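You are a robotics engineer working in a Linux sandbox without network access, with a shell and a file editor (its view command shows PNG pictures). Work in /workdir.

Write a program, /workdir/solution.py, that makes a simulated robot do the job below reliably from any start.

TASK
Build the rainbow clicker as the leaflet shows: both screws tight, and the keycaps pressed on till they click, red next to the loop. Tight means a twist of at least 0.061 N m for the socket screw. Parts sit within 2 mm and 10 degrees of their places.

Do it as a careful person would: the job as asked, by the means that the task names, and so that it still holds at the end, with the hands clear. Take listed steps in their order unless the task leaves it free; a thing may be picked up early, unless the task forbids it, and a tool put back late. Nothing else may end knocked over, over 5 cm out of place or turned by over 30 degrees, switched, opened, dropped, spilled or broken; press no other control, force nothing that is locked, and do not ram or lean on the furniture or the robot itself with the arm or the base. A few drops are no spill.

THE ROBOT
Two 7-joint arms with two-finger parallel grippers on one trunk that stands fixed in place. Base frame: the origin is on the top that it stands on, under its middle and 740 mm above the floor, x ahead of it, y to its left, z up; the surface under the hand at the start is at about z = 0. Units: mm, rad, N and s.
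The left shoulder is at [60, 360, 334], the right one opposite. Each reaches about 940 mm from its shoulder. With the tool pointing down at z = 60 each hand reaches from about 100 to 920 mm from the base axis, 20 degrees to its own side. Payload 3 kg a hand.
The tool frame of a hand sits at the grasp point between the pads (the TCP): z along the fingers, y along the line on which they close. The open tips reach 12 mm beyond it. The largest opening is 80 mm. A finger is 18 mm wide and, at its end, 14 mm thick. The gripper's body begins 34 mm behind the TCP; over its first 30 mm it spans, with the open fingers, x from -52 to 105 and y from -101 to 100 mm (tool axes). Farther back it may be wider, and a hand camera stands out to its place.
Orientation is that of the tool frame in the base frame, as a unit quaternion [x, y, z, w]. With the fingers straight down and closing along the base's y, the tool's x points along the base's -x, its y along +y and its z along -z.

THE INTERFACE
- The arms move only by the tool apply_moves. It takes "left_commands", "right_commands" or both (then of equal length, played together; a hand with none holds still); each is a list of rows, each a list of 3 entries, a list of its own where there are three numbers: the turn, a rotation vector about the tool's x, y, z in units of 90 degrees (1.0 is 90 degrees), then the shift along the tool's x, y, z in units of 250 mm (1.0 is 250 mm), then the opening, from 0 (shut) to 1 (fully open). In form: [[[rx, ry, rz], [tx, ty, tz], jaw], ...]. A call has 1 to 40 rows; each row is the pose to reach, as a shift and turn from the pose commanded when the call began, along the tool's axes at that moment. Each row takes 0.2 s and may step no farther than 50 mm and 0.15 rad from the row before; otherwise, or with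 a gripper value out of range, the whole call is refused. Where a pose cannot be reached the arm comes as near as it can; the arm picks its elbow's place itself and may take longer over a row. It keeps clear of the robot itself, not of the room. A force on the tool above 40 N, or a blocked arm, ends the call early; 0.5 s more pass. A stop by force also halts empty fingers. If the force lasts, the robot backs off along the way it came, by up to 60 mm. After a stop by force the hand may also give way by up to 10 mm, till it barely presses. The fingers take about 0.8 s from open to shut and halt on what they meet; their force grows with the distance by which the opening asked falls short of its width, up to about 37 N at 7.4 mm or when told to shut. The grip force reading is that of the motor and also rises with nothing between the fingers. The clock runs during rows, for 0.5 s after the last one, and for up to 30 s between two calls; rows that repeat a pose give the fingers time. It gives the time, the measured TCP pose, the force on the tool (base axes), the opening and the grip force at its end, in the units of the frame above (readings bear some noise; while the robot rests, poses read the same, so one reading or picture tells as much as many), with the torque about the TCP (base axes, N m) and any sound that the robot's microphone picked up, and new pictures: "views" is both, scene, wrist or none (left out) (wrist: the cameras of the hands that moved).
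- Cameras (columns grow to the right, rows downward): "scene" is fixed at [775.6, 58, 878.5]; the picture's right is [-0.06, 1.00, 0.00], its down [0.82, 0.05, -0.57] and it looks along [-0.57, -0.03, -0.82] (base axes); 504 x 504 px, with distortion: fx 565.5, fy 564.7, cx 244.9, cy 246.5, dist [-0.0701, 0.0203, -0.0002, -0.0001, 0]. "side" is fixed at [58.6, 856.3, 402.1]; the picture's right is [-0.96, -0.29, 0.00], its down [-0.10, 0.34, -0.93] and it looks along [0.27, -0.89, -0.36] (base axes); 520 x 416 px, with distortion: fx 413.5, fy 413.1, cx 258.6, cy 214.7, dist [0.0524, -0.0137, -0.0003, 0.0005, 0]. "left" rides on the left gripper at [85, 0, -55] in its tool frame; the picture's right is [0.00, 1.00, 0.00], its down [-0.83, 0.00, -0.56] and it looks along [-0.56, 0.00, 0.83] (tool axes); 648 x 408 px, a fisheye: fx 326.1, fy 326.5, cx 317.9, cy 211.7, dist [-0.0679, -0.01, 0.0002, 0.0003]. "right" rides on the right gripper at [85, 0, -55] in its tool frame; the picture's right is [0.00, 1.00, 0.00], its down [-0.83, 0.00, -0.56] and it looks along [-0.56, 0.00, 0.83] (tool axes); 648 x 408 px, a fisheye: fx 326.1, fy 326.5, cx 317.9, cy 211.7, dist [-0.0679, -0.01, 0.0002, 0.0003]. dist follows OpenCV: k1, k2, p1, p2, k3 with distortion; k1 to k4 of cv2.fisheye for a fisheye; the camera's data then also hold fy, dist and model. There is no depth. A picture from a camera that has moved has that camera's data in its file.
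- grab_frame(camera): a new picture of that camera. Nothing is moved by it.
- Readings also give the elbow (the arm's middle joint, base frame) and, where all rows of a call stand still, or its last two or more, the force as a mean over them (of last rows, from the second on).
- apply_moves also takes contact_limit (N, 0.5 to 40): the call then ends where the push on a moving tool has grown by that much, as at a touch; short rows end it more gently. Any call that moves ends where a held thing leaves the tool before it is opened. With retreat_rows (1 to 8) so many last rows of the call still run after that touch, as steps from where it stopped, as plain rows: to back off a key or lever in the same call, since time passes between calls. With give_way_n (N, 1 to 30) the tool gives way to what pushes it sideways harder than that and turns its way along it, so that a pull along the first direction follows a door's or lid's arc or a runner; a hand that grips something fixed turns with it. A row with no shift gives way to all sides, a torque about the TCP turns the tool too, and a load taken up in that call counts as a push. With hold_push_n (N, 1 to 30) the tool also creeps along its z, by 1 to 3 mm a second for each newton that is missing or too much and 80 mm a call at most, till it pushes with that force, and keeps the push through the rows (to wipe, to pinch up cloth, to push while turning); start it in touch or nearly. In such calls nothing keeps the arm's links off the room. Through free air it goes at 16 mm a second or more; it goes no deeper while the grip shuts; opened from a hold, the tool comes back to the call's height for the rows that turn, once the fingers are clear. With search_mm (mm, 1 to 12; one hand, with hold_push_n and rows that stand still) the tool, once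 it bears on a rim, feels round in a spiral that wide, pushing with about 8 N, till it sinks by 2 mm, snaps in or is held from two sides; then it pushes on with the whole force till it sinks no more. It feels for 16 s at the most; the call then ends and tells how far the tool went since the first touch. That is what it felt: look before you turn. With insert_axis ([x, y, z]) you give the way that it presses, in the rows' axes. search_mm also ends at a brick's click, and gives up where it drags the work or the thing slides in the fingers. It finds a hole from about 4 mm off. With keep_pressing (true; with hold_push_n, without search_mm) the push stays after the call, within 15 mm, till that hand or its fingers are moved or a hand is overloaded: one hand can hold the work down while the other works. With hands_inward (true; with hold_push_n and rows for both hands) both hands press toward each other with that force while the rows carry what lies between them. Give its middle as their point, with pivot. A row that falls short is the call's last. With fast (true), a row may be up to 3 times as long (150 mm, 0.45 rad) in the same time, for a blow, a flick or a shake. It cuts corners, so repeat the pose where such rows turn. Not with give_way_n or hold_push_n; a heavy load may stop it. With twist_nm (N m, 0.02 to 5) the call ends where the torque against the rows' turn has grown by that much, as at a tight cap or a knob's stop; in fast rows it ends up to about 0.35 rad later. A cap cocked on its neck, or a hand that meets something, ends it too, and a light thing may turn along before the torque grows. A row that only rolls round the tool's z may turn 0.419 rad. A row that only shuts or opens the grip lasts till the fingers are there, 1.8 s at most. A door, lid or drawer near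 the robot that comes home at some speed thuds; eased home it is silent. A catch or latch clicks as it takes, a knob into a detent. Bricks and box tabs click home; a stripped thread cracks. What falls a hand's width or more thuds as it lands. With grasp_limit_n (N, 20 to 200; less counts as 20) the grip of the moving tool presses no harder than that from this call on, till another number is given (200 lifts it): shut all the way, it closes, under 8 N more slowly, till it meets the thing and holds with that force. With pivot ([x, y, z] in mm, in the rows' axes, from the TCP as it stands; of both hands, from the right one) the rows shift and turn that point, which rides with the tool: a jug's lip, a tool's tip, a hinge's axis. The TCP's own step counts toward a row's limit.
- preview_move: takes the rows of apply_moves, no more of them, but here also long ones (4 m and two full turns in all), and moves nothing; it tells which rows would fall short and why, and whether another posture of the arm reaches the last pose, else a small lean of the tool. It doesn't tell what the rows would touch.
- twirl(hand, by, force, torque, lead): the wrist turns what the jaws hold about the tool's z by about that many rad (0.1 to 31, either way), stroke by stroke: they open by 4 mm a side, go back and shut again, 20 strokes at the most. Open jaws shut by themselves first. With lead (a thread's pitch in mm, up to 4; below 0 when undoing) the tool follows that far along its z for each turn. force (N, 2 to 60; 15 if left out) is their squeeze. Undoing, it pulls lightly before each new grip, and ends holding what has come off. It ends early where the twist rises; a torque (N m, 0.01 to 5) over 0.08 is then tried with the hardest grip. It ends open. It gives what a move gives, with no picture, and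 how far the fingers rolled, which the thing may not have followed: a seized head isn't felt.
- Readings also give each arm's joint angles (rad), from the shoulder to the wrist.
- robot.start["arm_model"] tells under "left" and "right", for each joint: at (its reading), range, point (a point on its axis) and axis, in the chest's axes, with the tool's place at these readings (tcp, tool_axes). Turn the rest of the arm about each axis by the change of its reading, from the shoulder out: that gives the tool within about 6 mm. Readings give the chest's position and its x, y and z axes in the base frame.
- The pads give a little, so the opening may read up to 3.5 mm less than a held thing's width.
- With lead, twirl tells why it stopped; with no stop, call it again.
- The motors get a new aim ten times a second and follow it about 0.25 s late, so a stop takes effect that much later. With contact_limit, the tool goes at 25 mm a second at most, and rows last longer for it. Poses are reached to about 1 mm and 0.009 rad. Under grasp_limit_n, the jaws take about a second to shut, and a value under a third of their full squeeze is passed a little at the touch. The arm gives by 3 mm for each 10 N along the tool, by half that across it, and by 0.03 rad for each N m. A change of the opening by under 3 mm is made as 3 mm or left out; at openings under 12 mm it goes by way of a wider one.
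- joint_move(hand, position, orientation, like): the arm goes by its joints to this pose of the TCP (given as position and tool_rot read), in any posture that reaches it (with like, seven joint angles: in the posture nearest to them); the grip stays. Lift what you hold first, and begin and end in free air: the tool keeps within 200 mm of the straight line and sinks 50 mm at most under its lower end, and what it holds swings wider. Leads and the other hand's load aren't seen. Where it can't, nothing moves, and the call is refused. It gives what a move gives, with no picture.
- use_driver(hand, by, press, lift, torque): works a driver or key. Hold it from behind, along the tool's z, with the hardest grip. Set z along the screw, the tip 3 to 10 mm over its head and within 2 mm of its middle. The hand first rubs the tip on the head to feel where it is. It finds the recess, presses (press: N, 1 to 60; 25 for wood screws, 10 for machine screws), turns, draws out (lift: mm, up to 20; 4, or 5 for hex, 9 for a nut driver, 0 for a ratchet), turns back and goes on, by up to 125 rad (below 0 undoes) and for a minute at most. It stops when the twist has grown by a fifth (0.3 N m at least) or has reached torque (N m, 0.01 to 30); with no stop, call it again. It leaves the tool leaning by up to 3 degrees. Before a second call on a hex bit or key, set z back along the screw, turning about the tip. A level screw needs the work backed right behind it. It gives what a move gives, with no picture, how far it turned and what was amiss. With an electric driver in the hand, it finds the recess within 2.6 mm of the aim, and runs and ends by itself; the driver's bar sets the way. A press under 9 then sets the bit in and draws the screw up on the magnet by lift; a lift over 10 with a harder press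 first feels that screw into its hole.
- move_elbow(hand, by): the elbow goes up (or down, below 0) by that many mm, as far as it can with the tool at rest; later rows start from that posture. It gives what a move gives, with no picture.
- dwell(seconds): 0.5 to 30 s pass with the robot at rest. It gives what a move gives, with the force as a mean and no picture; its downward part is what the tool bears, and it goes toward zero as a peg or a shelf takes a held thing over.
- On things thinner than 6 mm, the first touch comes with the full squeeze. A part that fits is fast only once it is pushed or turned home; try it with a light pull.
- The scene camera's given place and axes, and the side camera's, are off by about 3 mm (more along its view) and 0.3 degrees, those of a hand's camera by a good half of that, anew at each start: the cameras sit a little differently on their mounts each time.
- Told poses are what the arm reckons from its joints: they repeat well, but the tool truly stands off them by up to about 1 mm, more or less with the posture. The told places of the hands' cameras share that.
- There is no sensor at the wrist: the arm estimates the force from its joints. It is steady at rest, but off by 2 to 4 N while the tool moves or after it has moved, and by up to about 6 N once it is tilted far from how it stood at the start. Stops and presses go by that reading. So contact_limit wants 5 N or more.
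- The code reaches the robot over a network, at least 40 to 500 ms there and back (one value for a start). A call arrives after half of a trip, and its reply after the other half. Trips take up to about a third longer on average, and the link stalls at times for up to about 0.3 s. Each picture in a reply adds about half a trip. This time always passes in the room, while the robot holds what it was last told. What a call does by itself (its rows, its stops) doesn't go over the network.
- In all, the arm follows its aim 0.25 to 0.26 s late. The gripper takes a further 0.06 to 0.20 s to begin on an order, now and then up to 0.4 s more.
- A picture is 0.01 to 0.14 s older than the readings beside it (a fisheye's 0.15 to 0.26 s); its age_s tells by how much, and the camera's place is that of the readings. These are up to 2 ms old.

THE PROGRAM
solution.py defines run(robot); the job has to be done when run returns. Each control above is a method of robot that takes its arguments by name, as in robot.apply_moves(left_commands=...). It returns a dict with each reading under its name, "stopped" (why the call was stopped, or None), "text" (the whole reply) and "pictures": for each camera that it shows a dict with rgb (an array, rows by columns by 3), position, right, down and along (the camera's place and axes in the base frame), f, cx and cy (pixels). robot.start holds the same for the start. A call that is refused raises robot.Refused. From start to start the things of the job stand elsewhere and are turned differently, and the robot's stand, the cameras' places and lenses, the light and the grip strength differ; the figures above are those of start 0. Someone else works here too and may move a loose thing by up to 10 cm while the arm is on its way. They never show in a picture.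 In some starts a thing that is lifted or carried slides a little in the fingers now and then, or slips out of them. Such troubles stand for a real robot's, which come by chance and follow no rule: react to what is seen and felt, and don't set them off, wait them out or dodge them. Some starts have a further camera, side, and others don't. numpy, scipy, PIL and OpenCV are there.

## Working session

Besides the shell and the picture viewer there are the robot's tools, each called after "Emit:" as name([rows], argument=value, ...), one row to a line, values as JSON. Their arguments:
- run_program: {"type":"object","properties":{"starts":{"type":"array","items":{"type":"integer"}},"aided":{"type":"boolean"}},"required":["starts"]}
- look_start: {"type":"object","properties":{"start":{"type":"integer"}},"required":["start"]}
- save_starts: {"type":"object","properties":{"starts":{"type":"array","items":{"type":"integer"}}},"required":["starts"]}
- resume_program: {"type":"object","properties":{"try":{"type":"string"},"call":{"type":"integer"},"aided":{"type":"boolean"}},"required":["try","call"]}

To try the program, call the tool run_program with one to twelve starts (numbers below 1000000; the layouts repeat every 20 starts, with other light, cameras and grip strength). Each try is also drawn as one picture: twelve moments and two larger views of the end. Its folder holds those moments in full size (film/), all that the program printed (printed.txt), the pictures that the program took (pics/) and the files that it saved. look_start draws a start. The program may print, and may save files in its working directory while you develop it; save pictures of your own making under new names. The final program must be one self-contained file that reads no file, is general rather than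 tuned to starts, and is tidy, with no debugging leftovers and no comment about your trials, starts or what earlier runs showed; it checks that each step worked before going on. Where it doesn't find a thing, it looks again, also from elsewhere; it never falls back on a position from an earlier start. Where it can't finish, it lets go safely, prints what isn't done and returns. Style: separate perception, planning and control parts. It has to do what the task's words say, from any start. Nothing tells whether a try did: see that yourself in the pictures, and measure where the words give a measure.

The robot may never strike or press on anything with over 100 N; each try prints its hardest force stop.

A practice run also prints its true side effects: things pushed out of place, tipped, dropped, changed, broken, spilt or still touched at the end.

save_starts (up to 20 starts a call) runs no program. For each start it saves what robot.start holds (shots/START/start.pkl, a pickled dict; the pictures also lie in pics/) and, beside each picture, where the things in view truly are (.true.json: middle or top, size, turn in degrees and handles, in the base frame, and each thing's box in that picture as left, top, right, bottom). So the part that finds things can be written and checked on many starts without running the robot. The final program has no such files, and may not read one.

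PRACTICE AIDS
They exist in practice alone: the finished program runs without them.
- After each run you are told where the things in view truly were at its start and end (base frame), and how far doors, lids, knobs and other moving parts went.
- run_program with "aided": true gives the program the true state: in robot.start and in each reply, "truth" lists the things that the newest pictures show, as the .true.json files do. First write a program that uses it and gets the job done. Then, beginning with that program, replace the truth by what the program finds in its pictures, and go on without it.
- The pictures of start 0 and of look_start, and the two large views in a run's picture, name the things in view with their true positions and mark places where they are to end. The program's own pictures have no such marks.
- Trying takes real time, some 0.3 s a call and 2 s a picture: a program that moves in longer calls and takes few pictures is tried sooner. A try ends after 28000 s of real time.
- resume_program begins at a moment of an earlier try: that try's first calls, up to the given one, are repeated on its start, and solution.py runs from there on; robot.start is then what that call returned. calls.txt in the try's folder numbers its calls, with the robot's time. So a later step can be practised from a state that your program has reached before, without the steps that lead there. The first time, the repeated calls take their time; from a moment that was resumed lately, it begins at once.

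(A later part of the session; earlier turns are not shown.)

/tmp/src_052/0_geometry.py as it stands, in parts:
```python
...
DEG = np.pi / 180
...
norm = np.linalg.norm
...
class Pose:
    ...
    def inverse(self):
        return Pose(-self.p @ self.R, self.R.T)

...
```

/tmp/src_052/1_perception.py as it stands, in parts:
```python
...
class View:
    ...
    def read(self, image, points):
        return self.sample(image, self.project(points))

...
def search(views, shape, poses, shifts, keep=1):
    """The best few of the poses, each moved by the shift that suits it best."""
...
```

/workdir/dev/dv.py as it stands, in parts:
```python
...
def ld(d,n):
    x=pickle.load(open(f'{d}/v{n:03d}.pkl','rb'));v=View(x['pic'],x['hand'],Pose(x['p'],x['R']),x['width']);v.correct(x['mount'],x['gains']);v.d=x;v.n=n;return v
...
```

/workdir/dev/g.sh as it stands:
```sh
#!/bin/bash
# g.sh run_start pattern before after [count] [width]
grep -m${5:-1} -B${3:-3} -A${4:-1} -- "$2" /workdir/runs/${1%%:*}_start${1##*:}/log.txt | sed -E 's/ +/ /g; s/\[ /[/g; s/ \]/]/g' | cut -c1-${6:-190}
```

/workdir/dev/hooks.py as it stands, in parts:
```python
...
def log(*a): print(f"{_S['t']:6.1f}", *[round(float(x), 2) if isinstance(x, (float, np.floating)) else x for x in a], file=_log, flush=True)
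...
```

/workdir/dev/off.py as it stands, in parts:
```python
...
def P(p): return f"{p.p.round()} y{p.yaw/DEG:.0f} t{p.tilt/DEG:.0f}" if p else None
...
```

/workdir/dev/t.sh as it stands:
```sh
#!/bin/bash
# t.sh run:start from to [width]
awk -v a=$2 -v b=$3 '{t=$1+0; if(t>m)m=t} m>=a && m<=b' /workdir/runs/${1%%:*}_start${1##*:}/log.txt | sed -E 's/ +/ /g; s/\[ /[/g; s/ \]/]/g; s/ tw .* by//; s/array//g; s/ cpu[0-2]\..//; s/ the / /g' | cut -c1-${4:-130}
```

View /workdir/pics/a.png

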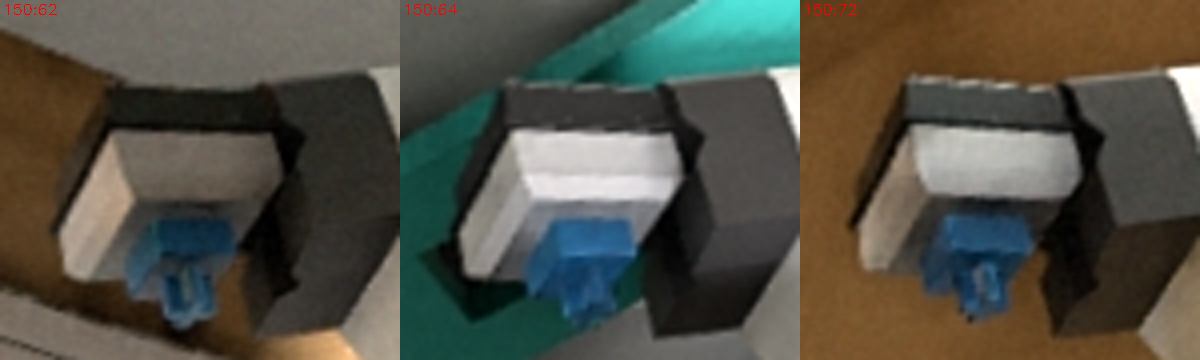

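```bash
cd /workdir && cat > /tmp/a.py <<'E'
exec(open('dev/off.py').read())
import glob
d=glob.glob('runs/052_start150')[0]
N=len(glob.glob(d+'/v*.pkl'))
last=None
for n in range(100,N):
    v=ld(d,n); ts=[t for t in v.d['truth'] or [] if t['name']=='key switch']
    if not ts or v.hand!='right': continue
    t=min(ts,key=lambda t: norm(v.tool.p-t['centre']))
    on=norm(v.tool.inverse(np.array(t['centre']))*[1,0,1])<6
    if on!=last: print(n,v.hand,round(v.d['t']),v.tool.inverse(np.array(t['centre'])).round(1),t['tilt'],round(v.tool.tilt/DEG),round(v.d['width']), 'prev', prev if last is not None else '')
    last=on; prev=(n,v.d['t'])
E
python /tmp/a.py; grep -n "grip\|HEARD\|GIVEUP\|SETBACK" runs/052_start150/log.txt | awk -F: '$1>150' | cut -c1-150 | head -40
```

```text
102 right 793 [-0.1 31.9  3.1] 15 165 80 prev 
272 right 1560 [-55.    3.6  98. ] 0 180 80 prev (271, 1549.7)
278 right 1599 [ 1.3 -9.8 -1.7] 0 180 37 prev (277, 1586.5)
280 right 1613 [  0.8 -10.4  25.1] 0 180 46 prev (279, 1600.8)
151: 613.5     grip 12.6 [ 0.5 -1.  -1. ] 42.3
211: 962.0 SETBACK cannot find the switch v143
269:1284.8 SETBACK cannot find the switch v216
310:1533.8 GIVEUP TimeoutError()
317:1553.5 SETBACK the fingers do not get down to the top plate v271
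323:1594.2     grip 37.1 [-0.8 -1.1  0.3] 42.1
338:1649.3     grip 6.8 [ 1.2 -1.4  1. ] 41.9
355:1703.1 SETBACK found no way to take the screw v292
358:1719.9     grip 7.2 [1.1 0.2 0. ] 41.8
368:1765.2     grip 6.8 [-0.6 -1.6  0. ] 41.5
385:1825.2     grip 23.4 [ 0.8 -1.9  0.7] 42.5
444:2178.3     grip 21.2 [-0.8  0.1  2.6] 42.2
449:2191.3    HEARD right None snap [-1.  -5.1 13.9] 21.2
458:2224.7     grip 21.2 [ 1.8 -0.1  1.4] 41.7
464:2249.0    HEARD right None snap [-1.4 -4.2 17.1] 21.2
472:2274.0     grip 20.9 [ 0.7  1.8 -0.2] 42.2
475:2279.4 SETBACK the yellow keycap has slid in the fingers v325
476:2280.3     grip 20.9 [ 2.4 -0.2 -0.6] 42.0
484:2313.1     grip 21.6 [-0.6 -0.6  1.7] 41.9
494:2358.9    HEARD right None snap [-1.7 -4.4 17.1] 3.2
502:2393.7     grip 21.2 [ 1.6 -0.7 -0.7] 41.7
507:2403.7    HEARD left None snap [0.4 0.3 9.7] 21.2
517:2442.7 SETBACK found no way to take the blue keycap v339
520:2470.4     grip 21.2 [-1.9 -1.6  1.7] 42.8
529:2517.0     grip 21.2 [ 0.7 -0.3 -0.9] 41.6
534:2532.5    HEARD right None snap [-3.1 -4.3 23.9] 21.2
542:2566.5     grip 21.2 [2.2 0.4 1.3] 41.7
554:2609.8 SETBACK the purple keycap does not click v351
561:2635.7     grip 20.9 [ 1.5 -0.9 -0.2] 42.1
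571:2669.6 SETBACK the purple keycap does not click v356
579:2704.0     grip 21.2 [ 1.1 -1.4 -0.7] 42.2
590:2739.0 SETBACK the purple keycap does not click v362
596:2763.2     grip 21.2 [ 1.1 -0.6  0.4] 42.3
606:2798.2 SETBACK the purple keycap does not click v367
612:2819.4     grip 20.9 [ 0.4 -0.5  1.7] 41.6
623:2854.9 SETBACK the purple keycap does not click v372
629:2879.2     grip 21.2 [-0.1  0.3  0.2] 42.1
639:2912.7 SETBACK the purple keycap does not click v377
645:2936.8     grip 20.9 [ 0.7  0.2 -0.7] 42.0
655:2971.4 SETBACK the purple keycap does not click v382
```

```bash
cd /workdir && awk '{print}' runs/052_start150/calls.txt | grep -n " 54[3-9]\.\| 55[0-1]\." | cut -c1-200; ls runs/052_start150 | head -8
```

```text
337:337 544.4 s apply_moves
338:338 545.5 s apply_moves
339:339 546.5 s apply_moves
340:340 547.9 s apply_moves
341:341 549.1 s apply_moves
342:342 549.1 s preview_move
343:343 550.3 s apply_moves
344:344 551.1 s apply_moves
345:345 551.5 s preview_move
calls.txt
film
film.png
fits.pkl
log.txt
pics
printed.txt
s0.pkl
```

```bash
cd /workdir && grep -n "STEP 1[123] " runs/052_start153/log.txt; dev/g.sh 052:153 "STEP 12 " 3 75 1 210
```

```text
288:1696.7 STEP 11 tighten 94.0 real 1716
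327:1952.3 STEP 12 return_driver  real 2049
403:2218.7 STEP 13 fit_cap red keycap real 2269
1936.9 spin [94. 1.5 9.8] -1.2 -> [94.7 -0.1 9.9] [1. 0. -3.] tw -0.04 0.03 by 0.16 STOP
1946.0 spin [93.9 0.8 9.7] 3.8 -> [94.5 0.1 9.9] [1. -1. -2.] tw -0.01 -0.21 by 0.56 STOP
1947.4 spin [94.5 0.1 9.9] -1.9 -> [94.6 -0.1 10.] [1. -1. -2.] tw -0.21 0.02 by 0.13 STOP
1952.3 STEP 12 return_driver real 2049
1952.3 SETBACK found no way to reach the holder v133
1966.6 take lay the screwdriver down left c166 [199.22 187.53 37.57] y120.0 t136.0 [1. 0.2 -0.1 2.8 -0.1 1. -0.] cpu10.9
1970.5 press 4 went 4.1 to 30.9 [0.8 0. 0.1] 23.4
1984.0 take see the screwdriver right c3 [431.58 -428.07 135.6] y180.0 t180.0 [-0.4 -0.1 0.2 2.8 0. 0.4 -0.2] cpu0.1
1988.3 take see the screwdriver right c4 [479.37 -455.48 90.78] y120.0 t120.0 [-0.5 0.6 0.1 2. 0.5 1.5 0.3] cpu0.1
1997.2 take see the screwdriver left c1 [241.42 167.66 57.13] y150.0 t135.0 [-0. 0.4 0.7 2.6 -0.1 1. 0.3] cpu0.2
2010.0 take see the screwdriver right c5 [150.49 174.18 87.38] y90.0 t180.0 [1. 0.4 0.4 2.2 -0.3 0.5 -3.1] cpu1.8
2011.0 fit screwdriver [136, 137] [150.09 260.4 9.39] y115.1 t90.0 s0.41 True TRUE [0.1 1.5 -0.4] y26.0 t90
2018.1 take get at the screwdriver right c223 [191.81 186.17 12.09] y-60.7 t165.0 [1.2 0.5 0.1 2.2 0.5 0.2 -1.3] cpu0.0
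2019.3 pick v138 d [0.48 1.11 0.] [1.1 -0. 0.] ag0.17 es0.29 TRUE [-0.2 1.8 -0.4] y26.0 t90
2025.9 grip 25.8 [1.2 0.3 -1.2] 26.6
2033.4 take reach the holder right c1 [411.66 -425.76 90.87] y-92.0 t105.0 [1.1 0.3 -0.8 2.6 -1. 1.3 -0.4] cpu0.0
2034.4 fit_driver v139 (array([7.19, 0. , -0.]), array([-0. , -4.8, 0.]), 'TRUE [1.3 2.4 -0.6] y-62.0 t1')
2034.4 stow v139 d [-4.53 -1.57 0.] [0. -0. -3.5] ag-0.08 es1.00 
2043.1 press 5.47 went 4.9 to 119.8 [1.4 2. 4.3] 25.8
2044.8 STOP right the force on the tool changed by as much as was asked None [1.7 2.8 3.5] 25.8
2044.8 press 25.57 went 0.1 to 119.7 [1.7 2.8 3.5] 25.8
2051.9 press 5.97 went 5.6 to 119.6 [2.8 3.2 8.1] 25.8
2053.5 STOP right the force on the tool changed by as much as was asked None [3.2 3.7 4.2] 25.8
2053.5 press 25.37 went 0.2 to 119.4 [3.2 3.7 4.2] 25.8
2057.8 press 5.77 went 5.4 to 119.6 [2.9 2.6 2.8] 25.8
2059.3 STOP right the force on the tool changed by as much as was asked None [2.2 2.9 3.] 25.8
2059.3 press 25.37 went 0.0 to 119.6 [2.2 2.9 3.] 25.8
2067.7 press 5.47 went 5.0 to 119.7 [2.9 2.8 1.6] 25.8
2069.3 STOP right the force on the tool changed by as much as was asked None [1.4 2.7 3.1] 25.8
2069.3 press 25.47 went 0.1 to 119.6 [1.4 2.7 3.1] 25.8
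2077.7 press 5.57 went 5.2 to 119.6 [1.6 2.9 8.8] 25.8
2079.4 STOP right the force on the tool changed by as much as was asked None [1.7 2.9 4.1] 25.8
2079.4 press 25.37 went 0.1 to 119.5 [1.7 2.9 4.1] 25.8
2085.8 press 5.57 went 5.0 to 119.8 [2.5 2. 4.1] 25.8
2087.4 STOP right the force on the tool changed by as much as was asked None [3.1 2.3 4.5] 25.8
2087.4 press 25.57 went 0.1 to 119.7 [3.1 2.3 4.5] 25.8
2091.9 press 5.07 went 4.7 to 119.6 [1.8 1.7 4.8] 25.8
2093.5 STOP right the force on the tool changed by as much as was asked None [2.2 2. 5.4] 25.8
2093.5 press 25.37 went 0.3 to 119.3 [2.2 2. 5.4] 25.8
2102.1 press 4.97 went 4.4 to 119.8 [1.8 2. 4.9] 25.8
2103.7 STOP right the force on the tool changed by as much as was asked None [2.3 1.8 5.] 25.8
2103.7 press 25.57 went 0.4 to 119.4 [2.3 1.8 5.] 25.8
2112.4 press 5.27 went 4.8 to 119.7 [0.3 1.9 3.6] 25.8
2114.0 STOP right the force on the tool changed by as much as was asked None [0.2 2. 4.2] 25.8
2114.0 press 25.47 went 0.2 to 119.5 [0.2 2. 4.2] 25.8
2121.5 press 5.67 went 5.3 to 119.6 [1.7 2.4 5.5] 25.8
2123.2 STOP right the force on the tool changed by as much as was asked None [1.3 3.1 3.7] 25.8
2123.2 press 25.37 went 0.0 to 119.6 [1.3 3.1 3.7] 25.8
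2131.9 press 6.27 went 6.0 to 119.5 [2.6 3.5 7.7] 25.8
2133.5 STOP right the force on the tool changed by as much as was asked None [3.1 4.3 3.5] 25.8
2133.5 press 25.27 went 0.0 to 119.5 [3.1 4.3 3.5] 25.8
2134.6 SETBACK the screwdriver does not go in v139
2135.8 grip 25.8 [3. 3.4 1.6] 27.0
2138.6 take reach the holder right c-7 [411.66 -425.77 91.33] y-92.1 t109.9 [1. 0.2 -0.7 2.6 -1.1 1.2 -0.4] cpu0.0
2139.6 fit_driver v140 (array([0.16, 0.52, 0.]), array([0.3, -0.1, 0.]), 'TRUE [-0.2 2.8 -0.2] y-62.0 t6')
2139.6 stow v140 d [0.58 -0.14 -0.] [0. -0. 0.8] ag0.25 es0.87 
2143.8 press 5.88 went 5.8 to 119.8 [2.5 2.2 4.5] 25.8
2145.4 STOP right the force on the tool changed by as much as was asked None [2. 2.5 4.7] 25.8
2145.4 press 25.08 went 0.3 to 119.5 [2. 2.5 4.7] 25.8
2150.5 press 5.38 went 5.0 to 120.1 [2.5 2.6 3.9] 25.8
2152.1 STOP right the force on the tool changed by as much as was asked None [2.1 3.4 5.8] 25.8
2152.1 press 25.38 went 0.9 to 119.2 [2.1 3.4 5.8] 25.8
2160.7 press 5.18 went 5.3 to 119.6 [3.5 2.9 3.] 25.6
2162.4 STOP right the force on the tool changed by as much as was asked None [3.8 2.3 3.9] 25.8
2162.4 press 24.88 went 0.4 to 119.2 [3.8 2.3 3.9] 25.8
2170.7 press 5.48 went 5.7 to 119.5 [2.4 2.4 3.] 25.6
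2172.4 STOP right the force on the tool changed by as much as was asked None [2.2 1.2 4.7] 25.8
2172.4 press 24.78 went 0.4 to 119.1 [2.2 1.2 4.7] 25.8
2177.7 press 5.78 went 5.5 to 120.0 [3.3 1.5 2.] 25.6
2179.3 STOP right the force on the tool changed by as much as was asked None [2.4 2.3 3.1] 25.8
2179.3 press 25.28 went 0.8 to 119.2 [2.4 2.3 3.1] 25.8
2187.9 press 5.58 went 6.1 to 119.2 [1.5 2.5 2.7] 25.6
2189.6 STOP right the force on the tool changed by as much as was asked None [1.3 1.1 2.9] 25.6
2189.6 press 24.48 went 0.1 to 119.1 [1.3 1.1 2.9] 25.6
2197.3 press 5.38 went 5.6 to 119.5 [1.4 1.6 2.9] 25.6
2200.7 press 24.78 went 24.6 to 94.9 [1.2 5.5 3.5] 25.6
2204.4 press 12 went 10.2 to 84.7 [1.8 5. 8.6] 25.6
2213.3 take see the screwdriver right c3 [427.84 -418.5 135.6] y-150.0 t180.0 [0.9 -0.2 -1.1 2.8 -0.4 0.5 -0.4] cpu0.3
2217.6 take see the screwdriver right c3 [410.52 -448.5 135.6] y90.0 t180.0 [0.4 -0.2 -0.8 2.8 -0.3 0.4 1.5] cpu0.1
```

```bash
cd /workdir && cat > /tmp/a.py <<'E'
exec(open('dev/off.py').read())
import glob
d=glob.glob('runs/052_start153')[0]
N=len(glob.glob(d+'/v*.pkl'))
last=None
for n in range(100,N):
    v=ld(d,n); ts=[t for t in v.d['truth'] or [] if t['name']=='hex screwdriver']
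    if not ts: continue
    t=ts[0]
    if last is None or norm(np.array(t['centre'])-last)>1: print(n,v.hand,round(v.d['t']),t['centre'],t['tilt'],P(v.tool))
    last=np.array(t['centre'])
E
python /tmp/a.py; dev/t.sh 052:153 2204 2330 170 | grep -v "press\|fit_c\|fit_h"; dev/g.sh 052:153 "take the screwdriver" 4 4 3 170
```

```text
113 right 1262 [413.0, -429.0, 58.0] 3 [ 400. -411.  135.] y-60 t180
116 right 1290 [290.0, -94.0, 107.0] 1 [289. -95. 140.] y-0 t180
117 right 1300 [288.0, -108.0, 84.0] 1 [ 287. -108.  117.] y-0 t180
118 right 1493 [290.0, -95.0, 112.0] 1 [289. -96. 141.] y30 t180
119 right 1505 [288.0, -108.0, 83.0] 0 [ 288. -108.  113.] y30 t180
120 right 1533 [411.0, -428.0, 117.0] 0 [ 411. -428.  147.] y-152 t180
123 right 1572 [411.0, -428.0, 58.0] 0 [ 421. -411.  135.] y-120 t180
126 right 1605 [288.0, -96.0, 108.0] 0 [289. -96. 141.] y45 t180
127 right 1615 [288.0, -108.0, 84.0] 0 [ 288. -108.  118.] y46 t180
128 right 1715 [411.0, -428.0, 120.0] 1 [ 411. -428.  152.] y148 t180
129 right 1735 [410.0, -427.0, 58.0] 3 [ 428. -437.  136.] y150 t180
132 left 1772 [282.0, -283.0, 109.0] 1 [ 282. -283.  142.] y135 t159
133 left 1782 [282.0, -270.0, 84.0] 1 [ 282. -269.  117.] y135 t159
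136 left 1998 [176.0, 216.0, 9.0] 90 [243. 165.  59.] y150 t136
139 right 2034 [414.0, -428.0, 117.0] 1 [ 413. -426.  150.] y-92 t105
140 right 2140 [412.0, -425.0, 118.0] 6 [ 412. -425.  151.] y-92 t110
141 right 2214 [412.0, -419.0, 57.0] 10 [ 429. -418.  136.] y-150 t180
154 right 2341 [417.0, -529.0, 37.0] 129 [ 272. -413.   79.] y-180 t135
2213.3 take see screwdriver right c3 [427.84 -418.5 135.6] y-150.0 t180.0 [0.9 -0.2 -1.1 2.8 -0.4 0.5 -0.4]
2217.6 take see screwdriver right c3 [410.52 -448.5 135.6] y90.0 t180.0 [0.4 -0.2 -0.8 2.8 -0.3 0.4 1.5]
2224.5 take see red keycap right c0 [364.84 -350.97 51.23] y-120.0 t150.0 [0.8 0.2 -0.6 2.8 -0.5 0.6 -0.4]
2229.8 take see red keycap right c25 [360.52 -348.28 71.9] y-30.0 t165.0 [1. 0.1 -1. 2.9 0.4 0.5 -3.]
2230.8 fit red keycap [143, 144] [340.79 -391.37 5.6] y9.5 t0.0 s0.82 True TRUE [0.2 0.4 -0.1] y-82.0 t0
2230.8 SETBACK found no way to take red keycap v144
2235.3 take see yellow keycap right c0 [366.77 -307.02 51.23] y-120.0 t150.0 [0.9 0.2 -0.5 2.7 -0.4 0.7 -0.4]
2240.6 take see yellow keycap right c25 [362.46 -304.32 71.9] y-30.0 t165.0 [0.6 0. -0.4 2.9 0.4 0.5 -2.8]
2241.7 fit yellow keycap [145, 146] [342.64 -346.24 5.6] y1.3 t0.0 s0.85 True TRUE [0.4 0.2 -0.1] y-89.0 t0
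2249.3 take see blue keycap right c2 [385.49 -467.3 61.55] y90.0 t165.0 [-0.2 0.1 -0.1 2.8 0.7 0.4 0.6]
2252.6 take see blue keycap right c20 [277.49 -499.51 87.85] y90.0 t135.0 [-0.5 0.1 -0.3 2.8 0.6 1. 0.2]
2253.6 fit blue keycap [147, 148] [338.85 -436.15 5.6] y104.7 t0.0 s0.82 True TRUE [0.2 0.1 -0.1] y-75.0 t0
2257.2 take see purple keycap right c18 [280.79 -476.48 87.85] y120.0 t135.0 [-0.4 0.1 -0.2 2.7 0.3 1.1 0.1]
2263.4 take see purple keycap right c20 [342.62 -292.1 68.3] y-150.0 t120.0 [0.1 0.5 0.3 2.3 -0.3 1.4 0.]
2264.5 fit purple keycap [149, 150] [301.51 -389.72 5.6] y16.6 t0.0 s0.82 True TRUE [-0.5 0.7 -0.1] y107.0 t0
2281.7 change True 17s
2283.9 take take red keycap right c35 [340.79 -391.37 20.6] y9.5 t180.0 [-0.5 0.4 0.5 2.6 2.4 -0.3 0.6]
2284.9 pick v151 d [-0.42 -0.06 -0.] [-0. -0. -0.5] ag0.86 es0.86 TRUE [0.6 0.5 -0.1] y-82.0 t0
2292.6 grip 21.4 [-0.8 0.3 -0.1] 27.0
2310.8 change True 17s
2312.3 take bring red keycap to its place right c-9 [289.26 -123.23 47.4] y-92.8 t179.9 [0.8 0.1 0. 2.9 0. 0.2 -0.7]
2327.2 STOP right it sank and bears again, or is held from two sides None [1.3 -0.6 1.8] 21.4
2327.2 feel_round [-0.5 2.4 -2.3] [1.3 -0.6 1.8]
2329.8 HEARD right None snap [-1.8 -3.7 13.2] 21.4
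1255.2 screw_lean [111, 112] [-0.49 0.35 0.] TRUE [-0.4 0.1 0.3] y-5.0 t0
1255.2 STEP 10 tighten -94.0 real 1109
1261.3 take see the screwdriver right c3 [401.58 -410.75 135.6] y-60.0 t180.0 [-0.5 -0.2 0.4 2.9 0.2 0.4 -2.4] cpu0.3
1265.6 take see the screwdriver right c3 [431.58 -428.07 135.6] y180.0 t180.0 [-0.8 -0.1 0.7 2.8 0.2 0.4 -0.3] cpu0.2
1268.8 take take the screwdriver right c5 [414.52 -429.22 90.53] y-151.6 t177.4 [-0.8 -0.2 0.6 2.8 0.2 0.5 -0.9] cpu0.1
1269.9 pick v115 d [-0.61 -0.12 0.] [0. 0. -1.1] ag0.64 es0.63 TRUE [-0.7 -0.8 -0.2] y-92.0 t3
1280.1 grip 23.4 [-0.5 1.3 0.2] 26.9
1289.2 take bring the screwdriver to its place right c32 [288.95 -95.69 115.7] y111.0 t180.0 [0.2 -0.2 0.7 2.9 0.3 0.5 -2.5] cpu0.4
1290.2 fit_driver v116 (array([0., 0., 0.]), array([0., 0., 0.]), 'TRUE [0.3 0.8 -0.1] y60.0 t1')
--
1562.8 fit_case v122 [-0.01 -0.59 -0.18] ag0.60 es0.64
1562.8 screw_lean [121, 122] [-0.56 0.65 -0.] TRUE [-0.1 0.1 -4.7] y119.0 t0
1571.5 take see the screwdriver right c3 [420.99 -410.87 135.59] y-120.0 t180.0 [-0.1 -0.1 -0.1 2.8 -0. 0.4 -1.2] cpu0.3
1575.8 take see the screwdriver right c3 [420.99 -445.51 135.59] y120.0 t180.0 [-0.3 -0.1 0.1 2.8 0. 0.4 0.8] cpu0.1
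1579.0 take take the screwdriver right c5 [410.92 -428.07 90.6] y146.5 t180.0 [-0.3 -0.1 0.1 2.9 0. 0.4 0.4] cpu0.1
1580.0 pick v125 d [-0.73 0.12 -0.] [0. 0. 1.5] ag0.72 es0.72 TRUE [-0.5 0.6 -0.2] y-92.0 t0
1590.3 grip 23.5 [0.2 1.8 -0.4] 26.3
1604.3 take bring the screwdriver to its place right c32 [289.11 -95.09 115.8] y156.0 t180.0 [1.2 -0.2 -0.4 2.9 -0.2 0.4 -2.9] cpu0.4
1605.4 fit_driver v126 (array([0., 0., 0.]), array([0., 0., 0.]), 'TRUE [-0.6 -0.2 -0.3] y165.0 t0')
--
1724.8 press 25.1 went 25.3 to 93.7 [0.2 0.6 0.1] 23.4
1728.5 press 12 went 8.7 to 85.0 [0.6 1.6 0.7] 23.4
1734.2 take see the screwdriver right c3 [428.73 -437.53 135.6] y150.0 t180.0 [0.1 -0.1 -0.4 2.8 -0.1 0.4 0.4] cpu0.1
1738.1 take see the screwdriver right c4 [479.19 -454.94 90.78] y120.0 t120.0 [-0.1 0.7 -0.4 2. 0.7 1.6 0.2] cpu0.1
1750.7 take take the screwdriver left c94 [408.34 -427.05 90.55] y88.0 t159.9 [0.9 1.3 0.5 0.8 -0.5 0.9 -0.3] cpu0.1
1751.8 pick v131 d [-0.72 -0.4 0.] [-0.1 -0.6 -14.2] ag0.67 es0.56 TRUE [-0. 0.5 -0.2] y-92.0 t3
1762.2 grip 23.4 [0.7 -0.7 -2.4] 27.1
1765.6 preview no left [281.23 -282.78 115.54] y-99.0 t159.7 11 row 11: other arm; short by 0.0 mm and 0.105 rad; no clear posture 
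1765.6 preview no left [281.23 -282.78 115.54] y-99.0 t159.7 14 row 14: other arm; short by 0.0 mm and 0.105 rad; no clear posture 
```

```bash
cd /workdir && cat > /tmp/st.py <<'E'
import glob,re,sys
for d in sorted(glob.glob('runs/04[7-9]_start*')+glob.glob('runs/05*_start*')):
    try: L=open(d+'/log.txt').read().split('\n')
    except: continue
    for i,l in enumerate(L):
        if 'take reach the holder' in l:
            t=float(re.search(r' t(\d+\.\d)',l).group(1))
            n=0;info=[]
            for m in L[i+1:]:
                if ' take ' in m or 'STEP' in m: break
                if 'press' in m and 'went' in m: n+=1
                if 'fit_driver' in m or 'stow v' in m or 'SETBACK' in m: info.append(re.sub(r'\s+',' ',m.split(None,1)[1].replace('array','')))
            if t<150 or n>3: print(d[5:],t,n,' | '.join(info)[:250])
E
python /tmp/st.py
```

```text
047_start73 141.3 9 fit_driver v94 (([-1.79, -0.61, 0. ]), ([-1.6, 1.3, 30.1]), 'TRUE [0.1 0.4 0.8] y-89.0 t8') | stow v94 d [ 0.03 -0.01 -0. ] [-0. -0. -5.7] ag0.70 es0.79 
047_start73 89.9 3 fit_driver v102 (([-1.42, -0.5 , 0. ]), ([ 0.9, -0.3, 29.9]), 'TRUE [-0.1 -0.5 -0.4] y0.0 t1') | stow v102 d [0. 0. 0.] [0. 0. 0.] ag0.11 es0.00 
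047_start73 142.5 11 fit_driver v110 (([0., 0., 0.]), ([0., 0., 0.]), 'TRUE [ 1. 0.4 -0.3] y-29.0 t7') | stow v110 d [ 0.17 -0.18 -0. ] [-0. -0. -4.7] ag0.72 es0.78 
047_start77 179.8 5 fit_driver v95 (([0., 0., 0.]), ([0., 0., 0.]), 'TRUE [ 0.1 1. -0. ] y-88.0 t0') | stow v95 d [-0.15 -0.2 -0. ] [-0. 0. 0.4] ag0.18 es0.83 
049_start102 118.8 3 fit_driver v122 (([0.63, 0.06, 0. ]), ([ 0. , -0.4, -0. ]), 'TRUE [-0.9 -0.4 -3.4] y-115.0 t1') | stow v122 d [0. 0. 0.] [0. 0. 0.] ag0.27 es0.00 
049_start103 90.1 3 fit_driver v102 (([-0.37, -2.93, -0. ]), ([-1.4, 1.4, 0. ]), 'TRUE [ 0.1 -0.5 -4.1] y124.0 t1') | stow v102 d [0. 0. 0.] [0. 0. 0.] ag-0.04 es0.00 
049_start108 179.6 11 fit_driver v111 (([0., 0., 0.]), ([0., 0., 0.]), 'TRUE [-2. 3.3 -9.1] y-123.0 t0') | stow v111 d [ 0.09 0.27 -0. ] [-0. 0. 3.4] ag0.45 es0.82  | SETBACK the screwdriver does not go in v111
049_start108 179.6 11 fit_driver v112 (([0., 0., 0.]), ([0., 0., 0.]), 'TRUE [-2.6 3.8 -8.6] y-123.0 t0') | stow v112 d [-0.14 -0.06 -0. ] [-0. 0. 1.9] ag0.45 es0.80 
049_start114 105.4 3 fit_driver v138 (([ 0.89, -0.06, -0. ]), ([-0.1, -0.7, -0. ]), 'TRUE [-0.7 0.4 -1.2] y4.0 t0') | stow v138 d [ 0.63 -0.13 -0. ] [ 0. -0. -0.3] ag0.45 es1.00 
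049_start115 90.2 7 fit_driver v152 (([-1.17, -0.86, -0. ]), ([0.2, 1. , 0. ]), 'TRUE [ 0.1 -0.5 -3. ] y180.0 t1') | stow v152 d [0. 0. 0.] [0. 0. 0.] ag0.11 es0.00 
049_start73 146.7 11 fit_driver v101 (([-0.2 , -0.68, -0. ]), ([-0.4, -0.3, -0. ]), 'TRUE [-2.2 1.5 1. ] y-89.0 t3') | stow v101 d [-0.15 -0.11 -0. ] [-0. -0. -6.] ag0.63 es0.75 
049_start73 120.0 7 fit_driver v289 (([41.51, 0.2 , 19.18]), ([ 8.2, 30.8, 29.3]), 'TRUE [ 0.1 0.6 -1.5] y114.0 t31') | stow v289 d [-0.08 -0.05 -0. ] [ 0. -0. -3.7] ag0.16 es0.51 
049_start73 89.9 5 fit_driver v303 (([0., 0., 0.]), ([0., 0., 0.]), 'TRUE [ 0. -0.8 -0.4] y-84.0 t1') | stow v303 d [0. 0. 0.] [0. 0. 0.] ag0.17 es0.00 
050_start113 105.0 22 fit_driver v126 (([ 7.07, -0.3 , 0. ]), ([-0.1, -5. , -0. ]), 'TRUE [ 2.6 -2. -0.9] y116.0 t3') | stow v126 d [ 1.22 0.9 -0. ] [-0. 0. -5.8] ag0.02 es0.66  | SETBACK the screwdriver does not go in v126
050_start113 110.1 22 fit_driver v127 (([-4.11, -0.1 , -0. ]), ([-0. , 2.9, -0. ]), 'TRUE [ 1.6 -2.1 -0.8] y116.0 t8') | stow v127 d [-0.16 -0.48 0. ] [ 0. -0. 4.6] ag-0.01 es0.46  | SETBACK the screwdriver does not go in v127
050_start113 107.1 22 fit_driver v128 (([-9.16, 0.08, -0. ]), ([0.2, 6.5, 0. ]), 'TRUE [-0.6 0.1 -0.3] y116.0 t6') | stow v128 d [ 0.26 -0.2 0. ] [ 0. -0. 1.5] ag0.37 es0.93  | SETBACK the screwdriver does not go in v128
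050_start113 100.7 3 fit_driver v129 (([0.09, 0.57, 0. ]), ([ 0.4, -0.1, -0. ]), 'TRUE [-0.6 -0.4 -0.8] y116.0 t1') | stow v129 d [-0.5 -0.02 0. ] [-0. -0. -0.6] ag0.44 es1.00 
050_start120 179.4 5 fit_driver v91 (([0., 0., 0.]), ([0., 0., 0.]), 'TRUE [-0.8 1.1 0.4] y-85.0 t0') | stow v91 d [-0.24 -0.01 -0. ] [ 0. 0. -1.6] ag0.20 es0.89 
050_start121 89.9 5 fit_driver v128 (([-0.36, 0.07, -0. ]), ([0.2, 0.2, 0. ]), 'TRUE [-0.5 -0.9 -1.2] y-123.0 t0') | stow v128 d [0. 0. 0.] [0. 0. 0.] ag-0.02 es0.00 
050_start121 178.8 13 fit_driver v136 (([0., 0., 0.]), ([0., 0., 0.]), 'TRUE [0.6 0.4 0.8] y-93.0 t1') | stow v136 d [-0.42 0.28 -0. ] [0. 0. 4.] ag0.56 es0.75 
050_start121 90.0 5 fit_driver v144 (([1.66, 0.71, 0. ]), ([1.2, 0.6, 0. ]), 'TRUE [ 0.4 -0.4 -1.9] y-3.0 t1') | stow v144 d [0. 0. 0.] [0. 0. 0.] ag0.17 es0.00 
050_start123 90.1 22 fit_driver v129 (([-18.55, 3.06, 0. ]), ([-1.5, 13.2, -0. ]), 'TRUE [-0.2 6. 1.1] y-175.0 t17') | stow v129 d [0. 0. 0.] [0. 0. 0.] ag0.09 es0.00  | SETBACK the screwdriver does not go in v129 | SETBACK found no way to reach the holder v129
050_start123 104.6 3 fit_driver v135 (([-0.39, 0.28, -0. ]), ([ 0.2, 0.3, -0. ]), 'TRUE [-0.2 -0.1 -1.9] y-174.0 t0') | stow v135 d [-1.35 0.34 -0. ] [-0. -0. 1.] ag0.39 es1.00 
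050_start124 105.4 3 fit_driver v98 (([0.39, 0.07, 0. ]), ([ 0.1, -0.3, 0. ]), 'TRUE [ 0.4 0.4 -1.2] y114.0 t0') | stow v98 d [ 0.59 0.21 -0. ] [ 0. -0. 1.3] ag0.39 es0.93 
051_start149 179.4 7 fit_driver v175 (([0., 0., 0.]), ([0., 0., 0.]), 'TRUE [ 0.6 -0. 0.3] y-88.0 t1') | stow v175 d [-0.18 -0.27 -0. ] [ 0. 0. -4.3] ag0.32 es0.69 
052_start153 105.0 22 fit_driver v139 (([ 7.19, 0. , -0. ]), ([-0. , -4.8, 0. ]), 'TRUE [ 1.3 2.4 -0.6] y-62.0 t1') | stow v139 d [-4.53 -1.57 0. ] [ 0. -0. -3.5] ag-0.08 es1.00  | SETBACK the screwdriver does not go in v139
052_start153 109.9 15 fit_driver v140 (([0.16, 0.52, 0. ]), ([ 0.3, -0.1, 0. ]), 'TRUE [-0.2 2.8 -0.2] y-62.0 t6') | stow v140 d [ 0.58 -0.14 -0. ] [ 0. -0. 0.8] ag0.25 es0.87 
```

```bash
cd /workdir && cat src/2_scene.py | sed -n 1,75p; grep -n "^def \|^class \|    def " src/1_perception.py; cat dev/off.py
```

```text
# ======================================================================================
# Perception: the kit and what stands round it
# ======================================================================================

MAT_THICKNESS = 8.0
MAT = (-270, -60, -20), (270, 180, 0)
CASE_HEIGHT = 16.0
PLATE_REST = np.array([0.0, 90.0, 15.0])
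PLATE_SEAT = 7.5
POCKETS = 26.0 * (np.arange(6) - 2.5)
SCREW_HOLES = (-94.0, 94.0)
HOLDER_PLACE = np.array([235.0, 135.0, 0.0])
HOLDER_HEIGHT = 34.0


def plate_shape(top=0.0, solids=()):
    slab = "teal", oblong(208, 38, top - 6, 5), oblong(208, 38, top - 0.6, 5), oblong(207, 37, top, 4.5)
    marks = [square(14.6, top, x=x) for x in POCKETS] + [ring(2.55, top, x=x) for x in SCREW_HOLES]
    return Shape([slab, *solids], marks, pitch=2)


def case_shape(solids=()):
    marks = [square(14.3, 0, x=x) for x in POCKETS] + [ring(2.3, 1.5, x=x) for x in SCREW_HOLES]
    pads = [oblong(16, 34, 1.5, 3, x) for x in SCREW_HOLES]
    return Shape(solids, marks + pads + [oblong(208, 38, 0, 5)], pitch=2)


PLATE = plate_shape()
LOOP = Shape(marks=[ring(9.3, -0.5), ring(4.3, -0.5)])
HOLDER = Shape([("black", square(22, 0, 3), square(22, HOLDER_HEIGHT, 3))], [ring(2.3, HOLDER_HEIGHT)], pitch=1)


def consensus(views, paint, points):
    """How surely the views that see each point show the paint there, and how many see it."""
    count = sum(view.sees(points) for view in views)
    return sum(view.read(view.paint(paint), points) for view in views) / np.maximum(count, 1), count


def spot_plate(views, height):
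    """The rough pose of the top plate, or None."""
    xs, ys = np.arange(0, 650, 2.0), np.arange(-550, 550, 2.0)
    sure, _ = consensus(views, "teal", lattice(xs, ys, [height]))
    mask = np.uint8(sure.reshape(len(xs), len(ys)).T > 0.45)
    mask = cv2.morphologyEx(mask, cv2.MORPH_CLOSE, np.ones((3, 3)))
    found = []
    for contour in cv2.findContours(mask, cv2.RETR_EXTERNAL, cv2.CHAIN_APPROX_SIMPLE)[0]:
        centre, (length, width), angle = cv2.minAreaRect(np.float32(contour * 2 + [xs[0], ys[0]]))
        if length < width:
            length, width, angle = width, length, angle + 90
        error = np.hypot(length - 208, 2 * (width - 38))
        found.append((error, Pose([*centre, height], leaning(angle * DEG % np.pi - np.pi))))
    error, pose = min(found, key=lambda entry: entry[0], default=(np.inf, None))
    return pose if error < 40 else None


def calibrate(views, shapes, poses, height_slack):
    """Fits level things, whose heights may be off by so much, and the cameras' mounts to all views together.

    Gives the things' poses and, for each hand, the twist from its camera's told pose to the true one.
    """
    mount_at = {hand: 6 * (len(shapes) + index) for index, hand in enumerate(HANDS)}
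    first_view = 6 * (len(shapes) + len(HANDS))
    slack = np.r_[np.tile([50, 50, height_slack, 1e-5, 1e-5, 1], len(shapes)),
                  np.tile([0.8] * 3 + [0.005] * 3, len(HANDS)),
                  np.tile([0.4] * 3 + [0.0005] * 3, len(views))]
    expected = np.zeros(len(slack))
    for view in views:
        expected[mount_at[view.hand]:][:3] = view.told.inverse(view.tool(CAMERA_PLACE))
    state = expected.copy()
    for reach in (5, 4, 3, 3, 2, 2, 1.5, 1.5):
        matrix, pull = np.diag(1 / slack ** 2), (expected - state) / slack ** 2
        for number, view in enumerate(views):
            mount, sway = mount_at[view.hand], first_view + 6 * number
            view.camera = view.told.nudged(state[mount:][:6] + state[sway:][:6])
            for index, shape in enumerate(shapes):
17:class View:
20:    def __init__(self, picture, hand, tool, opening):
29:    def correct(self, mount, gains):
41:    def cover(self, boxes):
45:    def uncovered(self, boxes):
55:    def project(self, points):
62:    def rays(self, pixels):
69:    def hit(self, pixels, height):
73:    def scale(self, point):
77:    def sample(self, image, pixels):
83:    def read(self, image, points):
86:    def sees(self, points):
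90:    def rgb(self):
94:    def smooth(self):
97:    def glitter(self):
107:    def tint(self, name):
125:    def paint(self, name):
132:    def edges(self):
146:def ring(radius, z, sides=16, x=0.0):
151:def hexagon(radius, z):
155:def oblong(length, width, z, corner=0.0, x=0.0):
163:def square(side, z, corner=0.0, x=0.0):
167:def walk(loop, pitch):
177:def depth_inside(hull, pixels):
184:def edge_layers(normals):
189:class Shape:
192:    def __init__(self, solids=(), marks=(), pitch=1.5):
197:    def hulls(self, view, pose):
201:        def remoteness(solid):
213:    def lines(self, view, pose, hulls):
228:    def agreement(self, view, pose, shifts=NO_SHIFT):
233:        def total(image, pixels, layer=0):
253:    def misfit(self, view, pose, reach):
286:def twist_gains(frame, points, gains):
291:def robust_weights(offsets, reach):
300:def align(views, shape, pose, slack=FREE, reaches=(3, 3, 2, 2, 1.5), axes=np.eye(3)):
317:def edge_share(views, shape, pose):
323:def agreement(views, shape, pose, shifts=NO_SHIFT):
327:def search(views, shape, poses, shifts, keep=1):
336:def sweep(views, shape, pose, span=12.0):
exec(open('/workdir/dev/dv.py').read())
sys.path.insert(0,'/workdir/dev')
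from census import census
def chains(s=0):
    st=pickle.load(open(f'/workdir/shots/{s}/start.pkl','rb'))
    chest=Pose(st["chest position"],turn(turn_vector(np.transpose(st["chest axes"]))))
    return {h:Chain(st["arm_model"][h],chest) for h in HANDS}
KINDS={k.name:k for k in [SWITCH,SCREW,TOP_PLATE,DRIVER]+CAPS}
def dec(x):
    if isinstance(x,tuple) and x[0]=='K': return KINDS[x[1]]
    if isinstance(x,tuple) and x[0]=='O': o=object.__new__(globals()[x[1]]); vars(o).update({k:dec(v) for k,v in x[2].items()}); return o
    return [dec(v) for v in x] if isinstance(x,list) else x
def P(p): return f"{p.p.round()} y{p.yaw/DEG:.0f} t{p.tilt/DEG:.0f}" if p else None
def synth(s):
    T=census()[s];by=lambda n:[t for t in T if n in t['name']]
    d=by('top plate')[0];kit=Pose([*d['centre'][:2],d['centre'][2]+3],leaning(d['yaw']*DEG))@Pose(-PLATE_REST);tb=kit.p[2]-8
    L=by('leaflet');lf=Pose([*kit([0,270,0])[:2],tb],leaning(0,LEAFLET_LEAN))
    if L:
        R=leaning(wrap(L[0]['yaw']*DEG,np.pi/2),LEAFLET_LEAN);lf=Pose(np.array(L[0]['centre'])-R[:,2]*152,R)
    cl=[Box(Pose([*t['centre'][:2],0]),(-90,-90,tb),(90,90,70),3) for t in by('shirt')][:2]
    w=World(kit,lf,cl);w.parts=[Part(TOP_PLATE,kit@Pose(PLATE_REST),measured=True,flat=True),Part(DRIVER,w.holder,measured=True,flat=True)]
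    for nm,ks in(('key switch',[SWITCH]*6),('socket screw',[SCREW]*2),('keycap',CAPS)):
        for t,k in zip(by(nm),ks):
            c=np.array(t['centre']);mid=UP*(k.corners[:,2].max()/2);best=[]
            for h in np.arange(0,360,90 if t['tilt'] in(0,80,100,123,92) else 15):
                R=leaning((t['yaw']+h)*DEG,t['tilt']*DEG,-h*DEG);p=Pose(c-R@mid,R)
                best.append((min(0,Boxes(w.floors+w.fixtures).gap(Boxes(k.boxes(BASE)),p)+1.5),-h,p))
            p=max(best,key=lambda b:b[:2])[2];flat=min(abs(t['tilt']-r) for r in k.rests)<2
            if flat: p=k.standing(p,w.floor(c))
            w.parts.append(Part(k,p,1,True,flat))
    return w,Handling(Planner(chains(s),w))
def world(d,n):
    t=ld(d,n).d['t'];S=max((pickle.load(open(f,'rb')) for f in glob.glob(d+'/s*.pkl')),key=lambda s:(s['t']<=t)*s['t']);w=dec(S['world'])
    w.first_kit=w.kit;w.move_kit(w.kit);b=w.scenery[-1];w.sheet=Box(b.pose,-b.half,b.half,-4);w.cloths=w.scenery[:-1];return w
```

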